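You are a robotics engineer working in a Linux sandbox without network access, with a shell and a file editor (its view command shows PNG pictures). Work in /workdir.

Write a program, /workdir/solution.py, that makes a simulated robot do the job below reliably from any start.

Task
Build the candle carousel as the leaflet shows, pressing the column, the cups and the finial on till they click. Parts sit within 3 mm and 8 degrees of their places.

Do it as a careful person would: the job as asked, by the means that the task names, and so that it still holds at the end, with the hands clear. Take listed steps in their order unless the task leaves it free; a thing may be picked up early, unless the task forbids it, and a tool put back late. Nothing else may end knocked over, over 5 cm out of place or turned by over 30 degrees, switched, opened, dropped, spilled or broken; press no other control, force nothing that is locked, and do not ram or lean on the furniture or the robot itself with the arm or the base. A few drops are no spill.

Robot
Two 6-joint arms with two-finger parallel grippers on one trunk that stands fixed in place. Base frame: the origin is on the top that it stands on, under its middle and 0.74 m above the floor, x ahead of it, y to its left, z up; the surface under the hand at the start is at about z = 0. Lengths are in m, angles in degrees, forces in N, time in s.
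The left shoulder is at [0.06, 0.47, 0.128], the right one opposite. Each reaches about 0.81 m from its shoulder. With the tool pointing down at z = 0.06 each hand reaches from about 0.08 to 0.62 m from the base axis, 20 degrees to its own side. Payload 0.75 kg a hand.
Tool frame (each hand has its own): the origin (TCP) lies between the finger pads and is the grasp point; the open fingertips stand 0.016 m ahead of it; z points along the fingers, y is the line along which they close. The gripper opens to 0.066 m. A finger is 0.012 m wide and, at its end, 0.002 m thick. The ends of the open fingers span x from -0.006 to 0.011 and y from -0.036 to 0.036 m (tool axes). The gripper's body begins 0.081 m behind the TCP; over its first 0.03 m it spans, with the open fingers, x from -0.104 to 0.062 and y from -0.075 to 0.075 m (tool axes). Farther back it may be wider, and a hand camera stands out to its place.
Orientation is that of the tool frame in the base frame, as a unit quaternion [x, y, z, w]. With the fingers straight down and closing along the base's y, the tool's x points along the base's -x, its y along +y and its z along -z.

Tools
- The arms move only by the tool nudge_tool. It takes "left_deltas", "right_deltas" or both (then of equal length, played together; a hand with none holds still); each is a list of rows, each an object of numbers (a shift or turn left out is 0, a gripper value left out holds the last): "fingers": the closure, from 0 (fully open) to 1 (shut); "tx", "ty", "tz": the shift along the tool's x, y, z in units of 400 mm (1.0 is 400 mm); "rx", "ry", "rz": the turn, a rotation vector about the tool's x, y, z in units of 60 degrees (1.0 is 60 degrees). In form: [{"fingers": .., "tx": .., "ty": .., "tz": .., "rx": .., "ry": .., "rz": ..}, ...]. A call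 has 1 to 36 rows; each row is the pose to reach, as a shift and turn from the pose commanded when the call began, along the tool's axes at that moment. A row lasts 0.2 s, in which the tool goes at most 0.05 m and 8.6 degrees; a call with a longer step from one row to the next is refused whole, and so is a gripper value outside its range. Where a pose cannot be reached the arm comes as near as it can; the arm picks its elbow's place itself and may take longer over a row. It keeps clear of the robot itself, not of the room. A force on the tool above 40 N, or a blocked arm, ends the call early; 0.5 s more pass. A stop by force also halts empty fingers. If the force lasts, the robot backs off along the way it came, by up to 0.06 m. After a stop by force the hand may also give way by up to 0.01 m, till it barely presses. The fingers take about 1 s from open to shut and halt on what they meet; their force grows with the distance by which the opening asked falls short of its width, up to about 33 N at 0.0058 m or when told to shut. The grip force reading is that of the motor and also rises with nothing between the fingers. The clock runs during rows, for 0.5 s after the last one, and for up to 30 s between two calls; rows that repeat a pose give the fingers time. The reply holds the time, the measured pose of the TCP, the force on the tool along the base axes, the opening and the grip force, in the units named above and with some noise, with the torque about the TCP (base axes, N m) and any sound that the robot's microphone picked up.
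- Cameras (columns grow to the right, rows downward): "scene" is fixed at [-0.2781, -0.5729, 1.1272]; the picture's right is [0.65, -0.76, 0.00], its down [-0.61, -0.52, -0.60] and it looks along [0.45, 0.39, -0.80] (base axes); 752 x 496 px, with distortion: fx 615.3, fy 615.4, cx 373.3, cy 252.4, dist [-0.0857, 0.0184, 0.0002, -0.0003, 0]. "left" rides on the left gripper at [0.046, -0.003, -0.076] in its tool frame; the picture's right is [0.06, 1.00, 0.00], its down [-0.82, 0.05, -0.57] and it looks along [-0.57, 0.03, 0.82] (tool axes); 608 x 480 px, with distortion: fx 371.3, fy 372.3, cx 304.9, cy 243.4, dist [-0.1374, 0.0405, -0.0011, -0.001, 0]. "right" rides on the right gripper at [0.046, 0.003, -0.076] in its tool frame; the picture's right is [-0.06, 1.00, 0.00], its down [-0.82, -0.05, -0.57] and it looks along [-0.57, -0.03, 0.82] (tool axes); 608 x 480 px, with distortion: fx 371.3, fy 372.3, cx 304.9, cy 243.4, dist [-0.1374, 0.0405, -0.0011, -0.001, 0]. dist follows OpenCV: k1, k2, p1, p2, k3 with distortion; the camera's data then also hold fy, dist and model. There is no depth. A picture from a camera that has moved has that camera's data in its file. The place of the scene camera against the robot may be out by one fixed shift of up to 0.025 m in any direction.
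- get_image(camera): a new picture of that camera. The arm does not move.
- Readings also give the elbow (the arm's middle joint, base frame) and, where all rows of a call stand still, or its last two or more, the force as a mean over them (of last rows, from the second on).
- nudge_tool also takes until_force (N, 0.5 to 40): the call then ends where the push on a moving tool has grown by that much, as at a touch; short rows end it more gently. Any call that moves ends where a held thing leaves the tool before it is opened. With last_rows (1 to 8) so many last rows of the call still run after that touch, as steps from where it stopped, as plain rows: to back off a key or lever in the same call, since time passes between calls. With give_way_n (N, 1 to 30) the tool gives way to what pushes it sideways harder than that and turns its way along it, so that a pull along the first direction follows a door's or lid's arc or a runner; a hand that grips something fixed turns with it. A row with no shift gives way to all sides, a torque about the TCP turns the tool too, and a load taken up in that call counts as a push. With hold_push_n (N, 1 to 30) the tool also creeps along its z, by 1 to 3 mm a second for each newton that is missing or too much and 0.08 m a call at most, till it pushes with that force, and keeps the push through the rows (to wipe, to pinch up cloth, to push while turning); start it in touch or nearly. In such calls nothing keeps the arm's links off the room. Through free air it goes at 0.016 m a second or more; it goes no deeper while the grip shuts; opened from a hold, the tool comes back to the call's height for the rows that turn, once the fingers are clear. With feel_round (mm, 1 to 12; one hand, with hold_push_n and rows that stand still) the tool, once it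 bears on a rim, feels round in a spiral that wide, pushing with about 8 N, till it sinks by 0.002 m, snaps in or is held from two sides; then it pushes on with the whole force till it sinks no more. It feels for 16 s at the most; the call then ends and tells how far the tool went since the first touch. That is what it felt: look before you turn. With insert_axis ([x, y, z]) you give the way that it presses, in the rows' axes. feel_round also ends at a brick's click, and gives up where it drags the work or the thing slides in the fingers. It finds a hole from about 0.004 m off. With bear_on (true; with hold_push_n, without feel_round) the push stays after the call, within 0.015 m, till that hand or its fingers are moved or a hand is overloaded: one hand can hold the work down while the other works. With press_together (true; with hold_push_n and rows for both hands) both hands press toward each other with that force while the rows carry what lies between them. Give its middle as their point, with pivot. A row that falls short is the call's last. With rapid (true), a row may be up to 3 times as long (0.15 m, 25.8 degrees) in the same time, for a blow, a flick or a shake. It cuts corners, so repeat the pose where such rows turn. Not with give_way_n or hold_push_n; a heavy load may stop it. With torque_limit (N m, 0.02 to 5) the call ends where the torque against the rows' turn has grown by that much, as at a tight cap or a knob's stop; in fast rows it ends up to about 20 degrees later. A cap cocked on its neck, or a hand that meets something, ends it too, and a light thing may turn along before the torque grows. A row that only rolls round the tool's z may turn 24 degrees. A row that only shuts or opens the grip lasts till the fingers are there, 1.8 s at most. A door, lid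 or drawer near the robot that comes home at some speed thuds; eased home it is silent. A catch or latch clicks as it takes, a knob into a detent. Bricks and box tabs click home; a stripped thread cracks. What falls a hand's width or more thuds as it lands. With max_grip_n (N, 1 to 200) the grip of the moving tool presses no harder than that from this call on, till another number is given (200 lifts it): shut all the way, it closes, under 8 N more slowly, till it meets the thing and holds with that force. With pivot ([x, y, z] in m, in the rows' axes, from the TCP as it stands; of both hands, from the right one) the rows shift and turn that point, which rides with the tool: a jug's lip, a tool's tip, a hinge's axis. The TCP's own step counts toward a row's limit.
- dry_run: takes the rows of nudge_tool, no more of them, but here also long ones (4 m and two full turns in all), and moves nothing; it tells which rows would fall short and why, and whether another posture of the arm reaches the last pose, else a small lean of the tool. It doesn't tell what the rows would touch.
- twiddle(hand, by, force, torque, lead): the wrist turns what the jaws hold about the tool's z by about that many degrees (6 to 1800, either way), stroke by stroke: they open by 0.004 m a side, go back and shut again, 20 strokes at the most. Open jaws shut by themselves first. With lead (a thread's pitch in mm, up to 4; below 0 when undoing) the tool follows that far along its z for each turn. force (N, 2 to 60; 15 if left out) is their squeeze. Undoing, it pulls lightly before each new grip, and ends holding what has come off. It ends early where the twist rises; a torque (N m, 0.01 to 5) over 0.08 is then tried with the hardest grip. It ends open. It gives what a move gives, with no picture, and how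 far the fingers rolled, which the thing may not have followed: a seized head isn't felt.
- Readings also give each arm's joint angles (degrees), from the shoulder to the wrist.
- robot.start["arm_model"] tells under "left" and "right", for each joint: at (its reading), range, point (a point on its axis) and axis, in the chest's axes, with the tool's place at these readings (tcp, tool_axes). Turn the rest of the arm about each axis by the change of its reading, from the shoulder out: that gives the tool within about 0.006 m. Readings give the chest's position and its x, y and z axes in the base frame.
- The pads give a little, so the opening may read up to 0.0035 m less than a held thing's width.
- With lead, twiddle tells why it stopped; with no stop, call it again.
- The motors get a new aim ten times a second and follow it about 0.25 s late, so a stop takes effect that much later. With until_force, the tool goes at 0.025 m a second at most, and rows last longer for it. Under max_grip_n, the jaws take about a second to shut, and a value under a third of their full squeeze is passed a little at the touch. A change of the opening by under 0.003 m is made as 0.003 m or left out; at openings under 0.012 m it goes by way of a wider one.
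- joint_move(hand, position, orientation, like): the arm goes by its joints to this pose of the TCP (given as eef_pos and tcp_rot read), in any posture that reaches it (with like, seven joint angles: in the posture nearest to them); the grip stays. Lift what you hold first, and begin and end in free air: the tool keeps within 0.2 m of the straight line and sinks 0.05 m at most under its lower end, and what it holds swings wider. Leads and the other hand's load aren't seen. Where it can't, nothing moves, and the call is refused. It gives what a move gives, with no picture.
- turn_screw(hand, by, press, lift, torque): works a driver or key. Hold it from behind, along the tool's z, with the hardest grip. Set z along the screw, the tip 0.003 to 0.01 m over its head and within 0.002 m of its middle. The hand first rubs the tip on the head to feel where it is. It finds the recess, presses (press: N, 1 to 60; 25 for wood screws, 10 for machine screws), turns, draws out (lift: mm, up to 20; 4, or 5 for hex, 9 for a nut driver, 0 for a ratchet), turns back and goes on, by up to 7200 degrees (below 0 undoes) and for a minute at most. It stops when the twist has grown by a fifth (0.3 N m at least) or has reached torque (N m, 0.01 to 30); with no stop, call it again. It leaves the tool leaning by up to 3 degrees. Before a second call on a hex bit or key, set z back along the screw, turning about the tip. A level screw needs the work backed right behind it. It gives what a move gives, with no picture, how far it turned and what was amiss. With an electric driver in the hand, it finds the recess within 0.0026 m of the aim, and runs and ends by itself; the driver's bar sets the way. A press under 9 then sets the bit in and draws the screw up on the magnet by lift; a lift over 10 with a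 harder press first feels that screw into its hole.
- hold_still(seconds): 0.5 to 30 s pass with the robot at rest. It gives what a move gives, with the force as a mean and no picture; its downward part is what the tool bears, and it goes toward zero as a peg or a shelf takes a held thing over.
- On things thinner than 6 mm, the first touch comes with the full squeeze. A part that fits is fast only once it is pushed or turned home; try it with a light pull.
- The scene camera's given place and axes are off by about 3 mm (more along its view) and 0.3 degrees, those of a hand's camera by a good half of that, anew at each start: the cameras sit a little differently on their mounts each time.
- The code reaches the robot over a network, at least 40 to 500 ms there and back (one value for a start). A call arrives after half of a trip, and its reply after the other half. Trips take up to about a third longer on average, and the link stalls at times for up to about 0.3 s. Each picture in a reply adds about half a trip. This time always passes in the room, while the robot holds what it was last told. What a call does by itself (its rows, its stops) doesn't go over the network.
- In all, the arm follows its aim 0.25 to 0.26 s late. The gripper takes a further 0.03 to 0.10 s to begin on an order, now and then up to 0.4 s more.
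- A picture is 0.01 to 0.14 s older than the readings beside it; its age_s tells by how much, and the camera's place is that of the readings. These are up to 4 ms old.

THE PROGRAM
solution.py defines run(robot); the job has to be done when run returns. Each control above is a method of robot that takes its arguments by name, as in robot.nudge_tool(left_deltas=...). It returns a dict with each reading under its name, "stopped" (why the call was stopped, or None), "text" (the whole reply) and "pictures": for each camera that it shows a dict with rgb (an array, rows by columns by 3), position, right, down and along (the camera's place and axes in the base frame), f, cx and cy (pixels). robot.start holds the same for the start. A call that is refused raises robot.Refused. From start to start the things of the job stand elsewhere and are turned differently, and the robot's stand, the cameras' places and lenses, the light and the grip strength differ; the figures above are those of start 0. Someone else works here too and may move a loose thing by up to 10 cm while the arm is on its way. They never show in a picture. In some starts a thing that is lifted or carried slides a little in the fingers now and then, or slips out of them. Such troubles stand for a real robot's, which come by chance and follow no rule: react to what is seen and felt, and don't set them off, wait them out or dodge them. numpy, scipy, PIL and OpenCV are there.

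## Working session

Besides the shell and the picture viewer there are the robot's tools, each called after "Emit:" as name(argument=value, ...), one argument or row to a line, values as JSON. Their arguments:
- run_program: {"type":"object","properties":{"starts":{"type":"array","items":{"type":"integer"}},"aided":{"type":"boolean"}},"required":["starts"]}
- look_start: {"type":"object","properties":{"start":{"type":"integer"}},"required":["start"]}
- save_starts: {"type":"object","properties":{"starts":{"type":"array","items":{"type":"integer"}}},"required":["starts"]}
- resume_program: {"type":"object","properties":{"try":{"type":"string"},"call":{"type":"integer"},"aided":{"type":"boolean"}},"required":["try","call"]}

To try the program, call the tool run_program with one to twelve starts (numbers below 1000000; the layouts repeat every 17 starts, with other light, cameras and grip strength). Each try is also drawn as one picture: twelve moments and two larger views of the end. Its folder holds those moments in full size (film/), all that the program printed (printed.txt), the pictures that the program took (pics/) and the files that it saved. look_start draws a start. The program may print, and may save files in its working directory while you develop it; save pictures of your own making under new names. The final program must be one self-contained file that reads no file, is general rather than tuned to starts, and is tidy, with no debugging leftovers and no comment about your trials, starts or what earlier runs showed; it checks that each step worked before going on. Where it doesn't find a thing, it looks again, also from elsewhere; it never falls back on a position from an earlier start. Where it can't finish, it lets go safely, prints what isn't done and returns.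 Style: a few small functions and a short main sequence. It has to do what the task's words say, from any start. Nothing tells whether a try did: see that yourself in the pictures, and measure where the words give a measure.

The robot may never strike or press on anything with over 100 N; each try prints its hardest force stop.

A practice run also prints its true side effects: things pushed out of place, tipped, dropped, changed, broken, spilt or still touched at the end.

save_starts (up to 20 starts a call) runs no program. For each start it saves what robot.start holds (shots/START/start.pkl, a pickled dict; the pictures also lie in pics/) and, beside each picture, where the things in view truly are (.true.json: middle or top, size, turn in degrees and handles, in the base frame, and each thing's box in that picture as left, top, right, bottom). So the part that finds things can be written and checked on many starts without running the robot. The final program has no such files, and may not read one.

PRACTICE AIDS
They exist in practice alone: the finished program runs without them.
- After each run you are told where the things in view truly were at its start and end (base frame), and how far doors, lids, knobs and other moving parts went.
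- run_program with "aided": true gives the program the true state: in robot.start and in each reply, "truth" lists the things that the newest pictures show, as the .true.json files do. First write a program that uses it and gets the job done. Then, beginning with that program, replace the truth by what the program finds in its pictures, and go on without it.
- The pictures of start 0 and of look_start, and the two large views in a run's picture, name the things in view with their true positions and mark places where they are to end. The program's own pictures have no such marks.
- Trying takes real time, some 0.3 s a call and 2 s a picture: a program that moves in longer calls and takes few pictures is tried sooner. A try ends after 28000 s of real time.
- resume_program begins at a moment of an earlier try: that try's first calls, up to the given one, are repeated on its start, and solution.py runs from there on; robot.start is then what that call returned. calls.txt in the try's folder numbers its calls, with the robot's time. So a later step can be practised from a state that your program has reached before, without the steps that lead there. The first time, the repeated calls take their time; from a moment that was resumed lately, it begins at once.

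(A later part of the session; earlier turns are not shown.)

View /workdir/runs/033_start458/film.png

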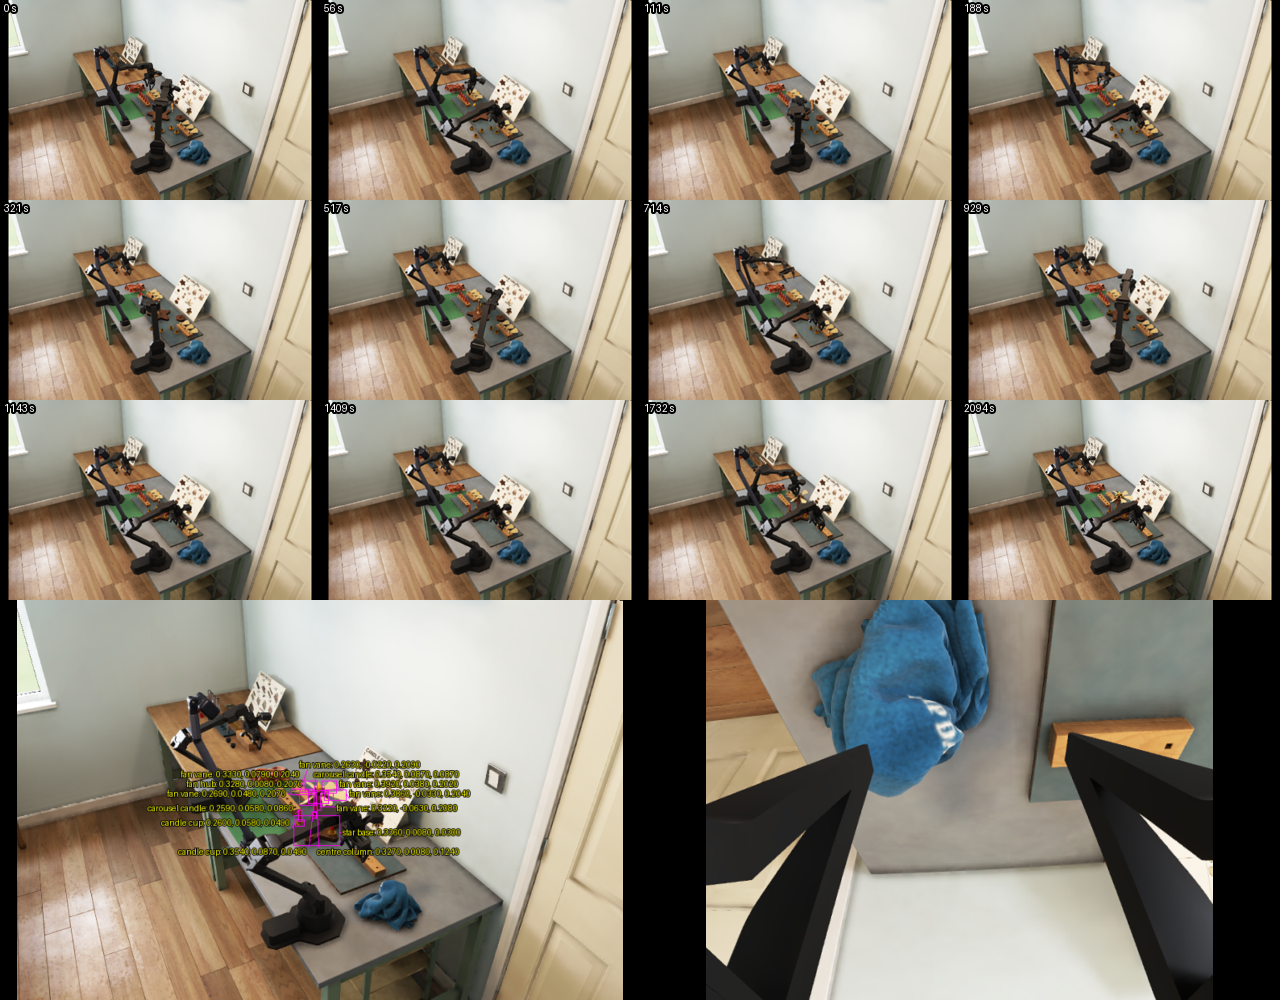

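```bash
sed -n 1,560p /workdir/solution.py
```

```text
"""Builds the candle carousel with two arms, guided by the hand cameras.

Poses are 4x4 matrices in the base frame, lengths are metres, angles degrees.
"""
import contextlib
import copy
import functools
import itertools
from dataclasses import dataclass, field

import cv2
import numpy as np
from scipy.optimize import least_squares, linear_sum_assignment
from scipy.spatial import ConvexHull
from scipy.spatial.transform import Rotation

inv, norm = np.linalg.inv, np.linalg.norm
MM = 0.001


class Setback(Exception):
    """A step did not work, so things have to be looked at anew."""


# ---------------------------------------------------------------- geometry

def turn(axis, degrees):
    i, j = {"x": (1, 2), "y": (2, 0), "z": (0, 1)}[axis]
    angle = np.radians(degrees)
    pose = np.zeros(np.shape(angle) + (4, 4)) + np.eye(4)
    pose[..., i, i] = pose[..., j, j] = np.cos(angle)
    pose[..., j, i], pose[..., i, j] = np.sin(angle), -np.sin(angle)
    return pose


def shift(x=0.0, y=0.0, z=0.0):
    pose = np.eye(4)
    pose[:3, 3] = x, y, z
    return pose


def motion(six):
    """Pose from a shift and a rotation vector."""
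    pose = shift(*six[:3])
    pose[:3, :3] = Rotation.from_rotvec(six[3:], degrees=True).as_matrix()
    return pose


def rotation_vector(pose):
    return Rotation.from_matrix(pose[..., :3, :3]).as_rotvec(degrees=True)


def apply(pose, points):
    return np.asarray(points) @ np.swapaxes(pose[..., :3, :3], -1, -2) + pose[..., None, :3, 3]


def placed(pose, pieces):
    return [apply(pose, piece) for piece in pieces]


def heading(vector):
    return np.degrees(np.arctan2(vector[1], vector[0]))


def wrap(angle, period=360):
    return (angle + period / 2) % period - period / 2


def tilt(pose):
    return np.degrees(np.arccos(np.clip(pose[2, 2], -1, 1)))


def ring(radius, z, count, first=0):
    angles = np.radians(first + np.arange(count) * 360 / count)
    return np.c_[radius * np.cos(angles), radius * np.sin(angles), np.full(count, z)]


def pointing_down(azimuth, lean):
    """Tool axes with the fingers down, their tips swung toward the azimuth by lean."""
    return turn("z", azimuth) @ turn("y", 180 - lean)


# -------------------------------------------------------------------- arms

ELBOW, FOREARM, HAND = np.array([0.05955, 0, 0.3]), 0.3, 0.1997
JOINT_RANGE = np.array([[-100, -85, 24, -150, 12, -170], [100, 66, 165, 150, 121, 170]])
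JOINT_SAG = np.array([0, 0.15, 0.17, 0.75, 0.25, 0])            # degrees per N m of own weight
JOINT_PLAY = np.array([0.3, 0.72, 0.5, 0.12, 0.08, 0.26])       # lag by friction, degrees
JOINT_GIVE = np.array([1.3, 0.22, 0.25, 1.1, 0.37, 1.5])        # degrees per N m of outer load
TRIM_GAIN = np.repeat([0.5, 0.25], 3)                           # share of a miss that is taken for a lasting one
ERROR_SPREAD = np.repeat([3, 0.5, 10 * MM, 0.5, 1.5 * MM, 0.2], [6, 6, 3, 3, 3, 3])


def link_frames(sign, joints):
    """Frames of the six joints and of the tool, from the shoulder."""
    links = [np.eye(4), np.eye(4), shift(*ELBOW), shift(z=FOREARM), np.eye(4), np.eye(4)]
    frames = [np.eye(4)]
    for link, axis, angle in zip(links, "zyyzyz", np.moveaxis(joints, -1, 0)):
        frames.append(frames[-1] @ link @ turn(axis, angle * sign if axis == "z" else angle))
    return np.stack(frames[1:] + [frames[-1] @ shift(z=HAND)], -3)


def joint_angles(sign, tool):
    """Joint angles that bring the tool to a pose seen from the shoulder; out of range if it is too far."""
    x, y, z = np.moveaxis(tool[..., :3, 3] - HAND * tool[..., :3, 2], -1, 0)
    upper, crook = norm(ELBOW), np.arctan2(ELBOW[0], ELBOW[2])
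    cosine = (x * x + y * y + z * z - upper ** 2 - FOREARM ** 2) / (2 * upper * FOREARM)
    bend = np.arccos(np.clip(cosine, -1, 1))
    rise = np.arctan2(np.hypot(x, y), z) - np.arctan2(FOREARM * np.sin(bend), upper + FOREARM * cosine)
    waist, shoulder, elbow = np.degrees([np.arctan2(y, x), rise - crook, bend + crook])
    wrist = turn("y", -shoulder - elbow) @ turn("z", -waist) @ tool
    roll = np.degrees(np.arctan2(wrist[..., 1, 2], wrist[..., 0, 2]))
    pitch = np.degrees(np.arccos(np.clip(wrist[..., 2, 2], -1, 1)))
    spin = np.degrees(np.arctan2(wrist[..., 2, 1], -wrist[..., 2, 0]))
    return np.stack([sign * waist, shoulder, elbow, sign * roll, pitch, sign * spin], -1)


def joint_axes(sign, frames):
    return np.where(np.array([1, 0, 0, 1, 0, 1])[:, None], sign * frames[..., :6, :3, 2], frames[..., :6, :3, 1])


def jacobian(sign, frames, point):
    """How far a point that rides on the tool moves per radian of each joint (6 x 3)."""
    return np.cross(joint_axes(sign, frames), point[..., None, :] - frames[..., :6, :3, 3])


def weight_torque(sign, joints):
    frames = link_frames(sign, joints)
    masses = [(1, ELBOW / 2), (2, [0, 0, FOREARM / 2]), (6, [-0.02, 0, -0.11])]
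    return sum(-0.8 * 9.81 * (np.arange(6) <= link)
               * jacobian(sign, frames, apply(frames[..., link, :, :], [centre])[..., 0, :])[..., 2]
               for link, centre in masses)


def in_range(joints, leeway=0):
    return np.all((joints >= JOINT_RANGE[0] - leeway) & (joints <= JOINT_RANGE[1] + leeway), -1)


def wrist_ahead(joints):
    """How far the wrist is ahead of the first joint's axis, near which the arm cannot be steered."""
    shoulder, forearm = np.radians([joints[..., 1], joints[..., 1] + joints[..., 2]])
    return ELBOW[0] * np.cos(shoulder) + ELBOW[2] * np.sin(shoulder) + FOREARM * np.sin(forearm)


def subdivide(waypoints, step):
    legs = [np.linspace(a, b, int(abs(b - a).max() / step) + 2)[1:] for a, b in zip(waypoints, waypoints[1:])]
    return np.concatenate([waypoints[:1]] + legs)


def camera_pose(picture):
    pose = shift(*picture["position"])
    pose[:3, :3] = Rotation.from_matrix(np.transpose([picture[k] for k in ("right", "down", "along")])).as_matrix()
    return pose


class Arm:
    """One arm, moved and read in true poses: its calibration, sag and friction are allowed for."""

    def __init__(self, robot, side):
        self.robot, self.side, self.reply = robot, side, robot.start
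        self.sign = -1 if side == "left" else 1
        self.shoulder = shift(0.06, -0.47 * self.sign, 0.128)
        self.zero = np.zeros(3)                     # how far the position readings are off the camera's given places
        self.mount = inv(self.read_pose()) @ camera_pose(robot.start["pictures"][side])
        self.errors = np.zeros(len(ERROR_SPREAD))   # joint offsets, joint give, base pose, camera pose
        self.jaws = np.eye(4)                       # the fingers' true frame on the wrist's tool frame
        self.trim, self.rising = np.zeros(6), np.zeros(6, bool)
        self.load, self.clicked = None, False       # the part in the hand, posed in the tool frame
        self.hold_known = True                      # whether the last picture showed the load as it is posed
        self.aim, self.aim_known = self.read_joints(self.read_pose()), False

    def read(self, name):
        return self.reply[f"{self.side}_{name}"]

    def read_pose(self):
        rotation = Rotation.from_quat(self.read("tcp_rot")).as_rotvec(degrees=True)
        return motion(np.r_[self.read("eef_pos") - self.zero, rotation])

    def align(self, views):
        """Tells the camera's mount from the readings' fixed shift, by views with the hand turned many ways."""
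        reads, cameras = np.array([view.read for view in views]), np.array([view.given for view in views])
        terms = np.c_[reads[:, :3, :3].reshape(-1, 3), np.tile(np.eye(3), (len(views), 1))]
        shifts = np.linalg.lstsq(terms, (cameras - reads)[:, :3, 3].ravel(), rcond=None)[0]
        self.mount = motion(np.r_[shifts[:3], rotation_vector(inv(reads) @ cameras).mean(0)])
        self.zero, self.aim_known = self.zero - shifts[3:], False

    def read_joints(self, read_pose):
        return joint_angles(self.sign, inv(self.shoulder) @ read_pose)

    def misreading(self, joints):
        return self.errors[:6] + self.errors[6:12] * weight_torque(self.sign, joints)

    def base(self):
        return self.shoulder @ motion(self.errors[12:18])

    def frames(self, joints):
        frames = self.base() @ link_frames(self.sign, joints)
        frames[..., -1, :, :] = frames[..., -1, :, :] @ self.jaws
        return frames

    def solve(self, tool):
        return joint_angles(self.sign, inv(self.base()) @ tool @ inv(self.jaws))

    def reach(self, tools):
        joints = self.solve(tools)
        if not in_range(joints, 3).all():
            raise Setback(f"the {self.side} arm does not reach that far")
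        return joints

    def joints(self):
        read = self.read_joints(self.read_pose())
        return read + self.misreading(read)

    def tool(self):
        return self.frames(self.joints())[-1]

    def lens(self):
        """The camera's pose on the tool."""
        return inv(self.jaws) @ motion(self.errors[18:]) @ self.mount

    def true_camera(self, given):
        read = self.read_joints(given @ inv(self.mount))
        return self.frames(read + self.misreading(read))[..., -1, :, :] @ self.lens()

    def ideal_aim(self, joints):
        """What a frictionless arm would have to be told to stand at these joint angles."""
        read = joints - self.misreading(joints - self.misreading(joints))
        return read - JOINT_SAG * weight_torque(self.sign, read)

    def call(self, rows, **options):
        self.reply = self.robot.nudge_tool(**{self.side + "_deltas": rows}, **options)
        self.clicked |= "snap" in self.reply["text"] or "click" in self.reply["text"]
        if self.reply["stopped"] or "out of reach" in self.reply["text"]:
            self.aim, self.aim_known = self.ideal_aim(self.joints()), False
            raise Setback(f"the {self.side} arm fell short: {self.reply['stopped'] or 'out of reach'}")

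    def send(self, aims, pace=1.0, rest=0):
        """Plays a path of aimed joint angles as rows."""
        aims = subdivide(np.vstack([self.aim, aims]), 0.5)
        poses = link_frames(self.sign, aims)[:, -1]
        steps = inv(poses[:-1]) @ poses[1:]
        length = np.maximum(norm(steps[:, :3, 3], axis=1) / 0.036, norm(rotation_vector(steps), axis=1) / 6)
        marks = [*np.flatnonzero(np.diff(np.r_[0, np.cumsum(length / pace) // 1])[:-1]) + 1] + [-1] * (1 + rest)
        for first in range(0, len(marks), 16):
            chunk = marks[first:first + 16]
            deltas = inv(link_frames(self.sign, self.aim)[-1]) @ poses[chunk]
            rows = np.c_[deltas[:, :3, 3] / 0.4, rotation_vector(deltas) / 60].tolist()
            self.call([dict(zip(("tx", "ty", "tz", "rx", "ry", "rz"), row)) for row in rows])
            self.aim = aims[chunk[-1]]

    def follow(self, path, pace=1.0, rest=0):
        """Moves through true joint angles, leading each joint by its friction lag."""
        lags = []
        for step in np.diff(np.vstack([self.joints(), path]), axis=0):
            self.rising = np.where(abs(step) > 0.02, step > 0, self.rising)
            lags.append(np.where(self.rising, JOINT_PLAY, -JOINT_PLAY) + self.trim)
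        self.send(self.ideal_aim(np.array(path)) + lags, pace, rest)

    def glide(self, goal, pace=0.5):
        """Moves the tool straight to a pose."""
        start = self.tool()
        change = np.r_[(inv(start) @ goal)[:3, 3], rotation_vector(inv(start) @ goal)]
        shares = np.linspace(0, 1, int(norm(change[:3]) / 0.01) + 2)[1:]
        self.follow(self.reach(start @ np.array([motion(share * change) for share in shares])), pace, rest=1)

    def correct(self, goal, point):
        """One step toward a tool pose; the stiffly running joints move only as far as this point needs them."""
        joints = self.joints()
        frames, wanted = self.frames(joints), self.reach(goal) - joints
        effect = np.c_[np.radians(jacobian(self.sign, frames, apply(frames[-1], [point])[0])) * [1, 1, 0.4] / MM,
                       0.4 * joint_axes(self.sign, frames)]
        options = []
        for moving in (np.array(big + (True,) * 3) for big in itertools.product((False, True), repeat=3)):
            steps = np.linalg.lstsq(effect.T * moving, wanted @ effect, rcond=1e-3)[0] * moving
            doubt = moving * np.where((steps > 0) == self.rising, 0.08, 0.16) * norm(effect, axis=1)
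            options.append((norm(np.r_[(wanted - steps) @ effect, doubt[:3]]), moving, steps))
        _, moving, steps = min(options, key=lambda option: option[0])
        self.rising = np.where(moving, steps > 0, self.rising)
        lead = np.where(self.rising, JOINT_PLAY, -JOINT_PLAY) * np.where(moving, 0.8, 0.3)
        self.send(self.ideal_aim(joints + steps) + lead + self.trim, rest=1)
        self.trim = np.clip(self.trim + moving * TRIM_GAIN * (joints + steps - self.joints()), -0.6, 0.6)

    def settle(self, goal, point=(0, 0, 0), within=0.6 * MM):
        """Corrects till this point of the tool stands where the goal puts it."""
        for attempt in range(8):
            miss = (apply(goal, [point]) - apply(self.tool(), [point]))[0]
            askew = norm(rotation_vector(inv(self.tool()) @ goal))
            if norm(miss * [1, 1, 0.3]) < within * (1 + attempt / 8) and askew < 1.6:
                return
            self.correct(goal, point)

    def plunger(self, point):
        """Gives a function that sinks the tool from here, steers this point of it aside and bears down on it."""
        joints, tool = self.joints(), self.tool()
        frames = self.frames(joints)
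        levers, axes = jacobian(self.sign, frames, apply(tool, [point])[0]), joint_axes(self.sign, frames)
        slope = np.degrees(np.linalg.solve(np.c_[levers, axes].T, [0, 0, -1, 0, 0, 0]))
        willing = np.r_[np.clip(abs(slope[:3]) / 100, 0.1, 1), 1, 1, 1]
        steer = np.degrees(np.linalg.pinv(np.c_[levers, 0.02 * axes].T * willing, 0.06)[:, :2].T * willing)
        start = self.ideal_aim(joints) + np.clip(slope / 100, -0.8, 0.8) * JOINT_PLAY + self.trim
        self.rising = slope > 0

        def plunge(depth, aside=(0, 0), force=0):
            self.send(start + slope * depth + aside @ steer - JOINT_GIVE * levers[:, 2] * force, 0.3, rest=1)
        return plunge

    def relax(self):
        """Takes the push off the tool."""
        self.send(self.ideal_aim(self.joints()) + self.trim, 0.3)

    def resume_aim(self):
        """Ties the aim to a known pose again; the hand has to be in free air."""
        if self.aim_known:
            return
        aim = self.ideal_aim(self.joints())
        pose = self.shoulder @ link_frames(self.sign, aim)[-1]
        with contextlib.suppress(self.robot.Refused):
            self.reply = self.robot.joint_move(
                hand=self.side, position=(pose[:3, 3] + self.zero).tolist(), like=np.insert(aim, 2, 0).tolist(),
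                orientation=Rotation.from_matrix(pose[:3, :3]).as_quat().tolist())
            self.aim, self.aim_known = aim, True

    def set_opening(self, width, **options):
        self.call([{"fingers": float(np.clip(1 - width / 0.066, 0, 1))}] * 2, **options)

    def look(self):
        picture = self.robot.get_image(camera=self.side)["pictures"][self.side]
        return View(picture, self)


# ------------------------------------------------------------------ shapes

def box(xs, ys, zs):
    """Corners of a box given in millimetres."""
    return np.array(list(itertools.product(xs, ys, zs))) * MM


def lathe(*profile):
    """Convex pieces of a turned part given as (height, radius) in millimetres."""
    rings = [ring(radius * MM, height * MM, 32) for height, radius in profile]
    return [np.r_[low, high] for low, high in zip(rings, rings[1:])]


def skin(pieces, pitch):
    """Points spread over the faces of convex pieces."""
    points = []
    for piece in pieces:
        for corners in piece[ConvexHull(piece, qhull_options="QJ").simplices]:
            count = int(norm(corners - np.roll(corners, 1, 0), axis=1).max() / pitch) + 1
            shares = [(a, b, count - a - b) for a in range(count + 1) for b in range(count + 1 - a)]
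            points.append(np.array(shares) @ corners / count)
    points = np.concatenate(pieces + points)
    return points[np.unique((points / pitch).round(), axis=0, return_index=True)[1]]


FINGER = np.r_[box((-3, 8.5), (0, 2), (16,)), box((-22, 28), (2, 26), (-46,)), box((-17, 23), (2, 30), (-72,))]
FINGERTIPS = box((8.2,), (33, -33), (16,))
FINGER_SKIN = np.r_[FINGER, skin([FINGER], 5 * MM)]
HAND_SKIN = skin([box((-18, 22), (-75, 75), (-98, -72)), box((-36, 18), (-25, 25), (-135, -85)),
                  np.r_[box((-104,), (-28, 28), (-96,)), box((-114,), (-28, 28), (-119,)),
                        box((-70, -36), (-28, 28), (-141, -110))],
                  box((22, 62), (-12, 12), (-95, -70)), box((-33, 33), (-35, 35), (-230, -130))], 12 * MM)
FOREARM_SKIN = skin([box((-32, 32), (-35, 35), (-40, 330))], 16 * MM)


def both_fingers(points, opening):
    return [(points + [0, opening / 2, 0]) * [1, side, 1] for side in (1, -1)]


def patch(radius, height):
    return ring(radius * MM, height * MM, 24)


def lying(*tilts):
    return tuple((lean, 0, 0) for lean in tilts)


@dataclass(eq=False)
class Kind:
    """What one kind of part looks like, in a frame at the middle of its seat with z up."""
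    name: str
    colour: tuple                                   # hue, saturation and brightness ranges
    body: list                                      # convex pieces of that colour
    trim: list = field(default_factory=list)        # convex pieces of other colours
    bright: list = field(default_factory=list)      # flat patches that show brighter than their rim
    dark: list = field(default_factory=list)        # flat patches that show darker than their rim
    period: float = 0                               # turn after which it looks the same; 0 if round
    rests: tuple = ((0, 0, 0),)                     # tilt, spin and height of the ways in which the kit holds it
    tumbles: tuple = ()                             # the same for all ways in which it lies firmly on a flat top
    teeters: tuple = ()                             # and for those in which it lies barely, or leans on something

    def __post_init__(self):
        self.pieces = self.body + self.trim
        self.corners, self.skin = np.concatenate(self.pieces), skin(self.pieces, 6 * MM)
        self.middle = (np.concatenate(self.body).min(0) + np.concatenate(self.body).max(0)) / 2


BOARD = 0.012
PIN_TOPS = np.r_[[[0, 0, 0.036]], ring(0.084, 0.030, 5)]
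HUB_HOLES = [turn("z", 30 + 60 * k) @ shift(0.031, 0, 0.018) for k in range(6)]
PEG_HOLE = box((-3.6, 3.6), (-3.6, 3.6), (-1.5, -1.6))
WALNUT = (10, 27, 0.4, 1, 0.12)
STAR_POINT = np.concatenate([box((x,), (-y, y), (21,)) for x, y in [(0, 0), (50.1, 36.4), (107, 14.8), (113.8, 5.9)]])
BLADE = np.concatenate([box((x,), (-y, y), (-0.7, 0.7))
                        for x, y in [(5.6, 6.2), (74.9, 22.3), (80.5, 19.7), (84.7, 10.7), (86.5, 3.6)]])

STAR = Kind("star base", WALNUT, [apply(turn("z", 72 * k), STAR_POINT) for k in range(5)],
            bright=[patch(4 if k == 0 else 3, 0) + top for k, top in enumerate(PIN_TOPS)], period=72)
COLUMN = Kind("column", (25, 41, 0.42, 0.85, 0.3),
              lathe((0, 21), (9.7, 21), (16, 15), (26.3, 9.2), (49.8, 12.5), (85.5, 8.5), (133.7, 8.5),
                    (139.4, 10.4), (146.2, 5.4)),
              lathe((146.2, 1.5), (175.8, 1.5), (180, 0.3)), rests=lying(94.4), tumbles=lying(94.4, 0))
CUP = Kind("cup", (15, 65, 0.55, 1, 0.2),
           lathe((0, 12.1), (12, 12.1)) + lathe((12, 19), (13.4, 19)) + lathe((13.4, 9.9), (29, 9.9)),
           dark=[patch(8.4, 29)], rests=lying(0, 60), tumbles=lying(0, 60, 120, 180))
CANDLE = Kind("candle", (-12, 9, 0.5, 1, 0.25), lathe((0, 7), (62, 7), (70, 2)), lathe((70, 1), (78, 1)),
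              rests=((0, 0, 0.008),), tumbles=lying(90, 0))
HUB = Kind("hub", WALNUT, lathe((0, 41.7), (17, 41.7)) + lathe((17, 9), (34, 9)), lathe((34, 3), (42, 3)),
           bright=[patch(3, 42)], dark=[apply(hole, PEG_HOLE) for hole in HUB_HOLES], period=60,
           tumbles=lying(0, 147), teeters=lying(35, 70))
VANE = Kind("vane", (38, 65, 0.15, 0.52, 0.6),
            [box((-5.6, 5.6), (-5.6, 5.6), (0, 23.1)), apply(shift(z=0.0076) @ turn("x", 30), BLADE)],
            [box((-3.25, 3.25), (-3.25, 3.25), (-16, 0))], period=360, rests=((0, 0, 0.011),),
            tumbles=((90, 100, 0), (90, -100, 0)), teeters=((146, 71, 0), (118, 90, 0), (35, -100, 0)))
SLOT = Kind("rack slot", VANE.colour, [PEG_HOLE], dark=[PEG_HOLE], period=90)
FINIAL = Kind("finial", (41, 62, 0.5, 1, 0.5), lathe((0, 8.9), (9.1, 9), (16.1, 11), (20.4, 10.7), (43.3, 1.2)),
              rests=lying(82.6), tumbles=lying(82.6, 0, 112.5))


# ------------------------------------------------------------------ vision

UNKNOWN, FAMILIAR = (6, 6, 5, 8, 8, 12), (3, 3, 2, 3, 3, 4)     # how far poses may be out, in mm and degrees
SHADE = np.float32([-9, 0.2, -0.25])                            # what shade does to hue, saturation and brightness
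GLARE = 248                                                     # brightness above which a picture tells nothing


class View:
    """A hand camera's picture, freed of lens distortion, with the camera's true pose."""

    SIZE = np.array([656, 512])

    def __init__(self, picture, arm):
        self.arm, self.given, self.read = arm, camera_pose(picture), arm.read_pose()
        self.pose, self.focal = arm.true_camera(self.given), picture["f"]
        lens = np.array([[self.focal, 0, picture["cx"]], [0, picture["fy"], picture["cy"]], [0, 0, 1]])
        ideal = np.array([[self.focal, 0, self.SIZE[0] / 2], [0, self.focal, self.SIZE[1] / 2], [0, 0, 1]])
        maps = cv2.initUndistortRectifyMap(lens, np.array(picture["dist"]), None, ideal, self.SIZE, cv2.CV_32FC1)
        self.rgb = cv2.remap(picture["rgb"], *maps, cv2.INTER_CUBIC, borderMode=cv2.BORDER_REPLICATE)
        self.clear = cv2.remap(np.ones(picture["rgb"].shape[:2], np.uint8), *maps, cv2.INTER_NEAREST)
        self.clear[cv2.erode(self.rgb.min(2), np.ones((9, 9))) > GLARE] = 0
        self.shades, self.likenesses = [0], {}
        for finger in both_fingers(FINGER, arm.read("opening")):
            self.hide(apply(self.pose @ inv(arm.lens()), finger))

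    def colours(self, conversion):
        return cv2.cvtColor(cv2.GaussianBlur(self.rgb, (0, 0), 0.7).astype(np.float32) / 255, conversion)

    def lab(self):
        return self.colours(cv2.COLOR_RGB2LAB) * np.float32([0.4, 1, 1])

    def silhouette(self, piece):
        return cv2.convexHull(np.clip(self.project(piece), -2000, 2000).round().astype(np.int32))

    def hide(self, piece):
        cv2.fillConvexPoly(self.clear, self.silhouette(piece), 0)
        cv2.polylines(self.clear, [self.silhouette(piece)], True, 0, 8)

    def cover(self, pieces):
        """For each pixel, the top of the highest piece that it shows."""
        tops = np.full(self.clear.shape, -1, np.float32)
        for piece in sorted(pieces, key=lambda piece: piece[:, 2].max()):
            if apply(inv(self.pose), piece)[:, 2].min() > 0.01:
                cv2.fillConvexPoly(tops, self.silhouette(piece), float(piece[:, 2].max()))
        return tops

    def at(self, image, pixels):
        x, y = np.moveaxis(np.clip(pixels, 0, self.SIZE - 1).round().astype(int), -1, 0)
        return image[y, x]

    def shows(self, pixels):
        return (self.at(self.clear, pixels) > 0) & np.all((pixels > 3) & (pixels < self.SIZE - 4), -1)

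    def likeness(self, kind):
        """How much each pixel has the colour of that kind of part, from 0 to 1."""
        if kind not in self.likenesses:
            hue_low, hue_high, pale, vivid, dim = kind.colour
            hsv = self.colours(cv2.COLOR_RGB2HSV)
            hue, saturation, value = np.moveaxis([hsv - shade * SHADE for shade in self.shades], -1, 0)
            inside = [(wrap(hue) - hue_low) / 6, (hue_high - wrap(hue)) / 6, (saturation - pale) / 0.15,
                      (vivid - saturation) / 0.15 + (vivid == 1), (value - dim) / 0.15]
            self.likenesses[kind] = (255 * np.clip(np.min(inside, axis=0).max(0) + 0.5, 0, 1)).astype(np.uint8)
        return self.likenesses[kind] / np.float32(255)

    def project(self, points):
        local = (points - self.pose[:3, 3]) @ self.pose[:3, :3]
        return local[..., :2] / np.maximum(local[..., 2:], 0.005) * self.focal + self.SIZE / 2

    def project_held(self, points):
        return self.project(apply(self.pose @ inv(self.arm.lens()), points))

    def on_plane(self, pixels, z):
        rays = np.c_[(pixels - self.SIZE / 2) / self.focal, np.ones(len(pixels))] @ self.pose[:3, :3].T
        return self.pose[:3, 3] + rays * (z - self.pose[2, 3]) / np.minimum(rays[:, 2:], -1e-6)


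def pin_spots(view):
    """Middles of the small bright spots that lie on reddish wood."""
    red, green, blue = np.moveaxis(view.rgb.astype(np.float32), 2, 0)
    excess = green - cv2.morphologyEx(cv2.GaussianBlur(green, (0, 0), 1), cv2.MORPH_OPEN, np.ones((23, 23)))
    peak = cv2.dilate(cv2.GaussianBlur(excess, (0, 0), 1.5), np.ones((21, 21)))
    bright = (excess > 0.55 * peak) & (peak > 35) & (red > 0.95 * blue)
    count, labels, stats, centres = cv2.connectedComponentsWithStats(bright.astype(np.uint8))
    wood = (red > np.where(red > 245, 1.06, 1.2) * green) & (view.clear > 0)
    spots = []
    for label in range(1, count):
        width, height, area = stats[label, 2:]
        if 12 < area < 500 and area > 0.45 * max(width, height) ** 2:
            spot = (labels == label).astype(np.uint8)
            around = cv2.dilate(spot, np.ones((13, 13))) > cv2.dilate(spot, np.ones((7, 7)))
            if wood[around].mean() > 0.7:
                spots.append(centres[label])
    return np.reshape(spots, (-1, 2))


def fingertip_offset(views):
    """How far the open fingers, which show dark in all views of their camera, are from where they are taken to be."""
    greys = [view.colours(cv2.COLOR_RGB2LAB)[..., 0].astype(np.float16) for view in views]
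    grey = np.sort(greys, axis=0)[round(0.8 * (len(views) - 1))].astype(np.float32)
    window, corners = np.mgrid[-22:22:0.25, -22:22:0.25].T, []
    for guess, inward in zip(views[0].project_held(FINGERTIPS), (-1, 1)):
        levels = sample(grey, guess + window)
        dark = window[levels < np.percentile(levels, [3, 60]).mean()]
        corners.append(guess + dark[np.argmax(dark @ [inward, -1])])
    fit = least_squares(lambda offset: (views[0].project_held(FINGERTIPS + offset) - corners).ravel(), np.zeros(3))
    return fit.x if abs(fit.fun).max() < 2 and norm(fit.x) < 5 * MM else np.zeros(3)


def sample(image, pixels):
    pixels = pixels.astype(np.float32)
    return cv2.remap(image, pixels[..., 0], pixels[..., 1], cv2.INTER_LINEAR, borderMode=cv2.BORDER_REPLICATE)


def outline(view, pieces, gap=3.0):
    """Points on the rim that these convex pieces show together, with its outward normals in the picture."""
    points, normals, hulls = [np.zeros((0, 3))], [np.zeros((0, 2))], []
    for corners in pieces:
        pixels = np.clip(view.project(corners), -2000, 2000)
        starts = cv2.convexHull(pixels.astype(np.float32), returnPoints=False).ravel()
        ends = np.roll(starts, -1)
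        sides = pixels[ends] - pixels[starts]
        lengths = norm(sides, axis=1) + 1e-9
        outward = sides[:, ::-1] * [1, -1] / lengths[:, None]
        hulls.append((outward, (outward * pixels[starts]).sum(1)))
        along = np.arange(gap / 2, lengths.sum(), gap)
        side = np.searchsorted(lengths.cumsum(), along)
        rest = ((lengths.cumsum()[side] - along) / lengths[side])[:, None]
        points.append(corners[starts[side]] * rest + corners[ends[side]] * (1 - rest))
        normals.append(outward[side])
    points, normals = np.concatenate(points), np.concatenate(normals)
```

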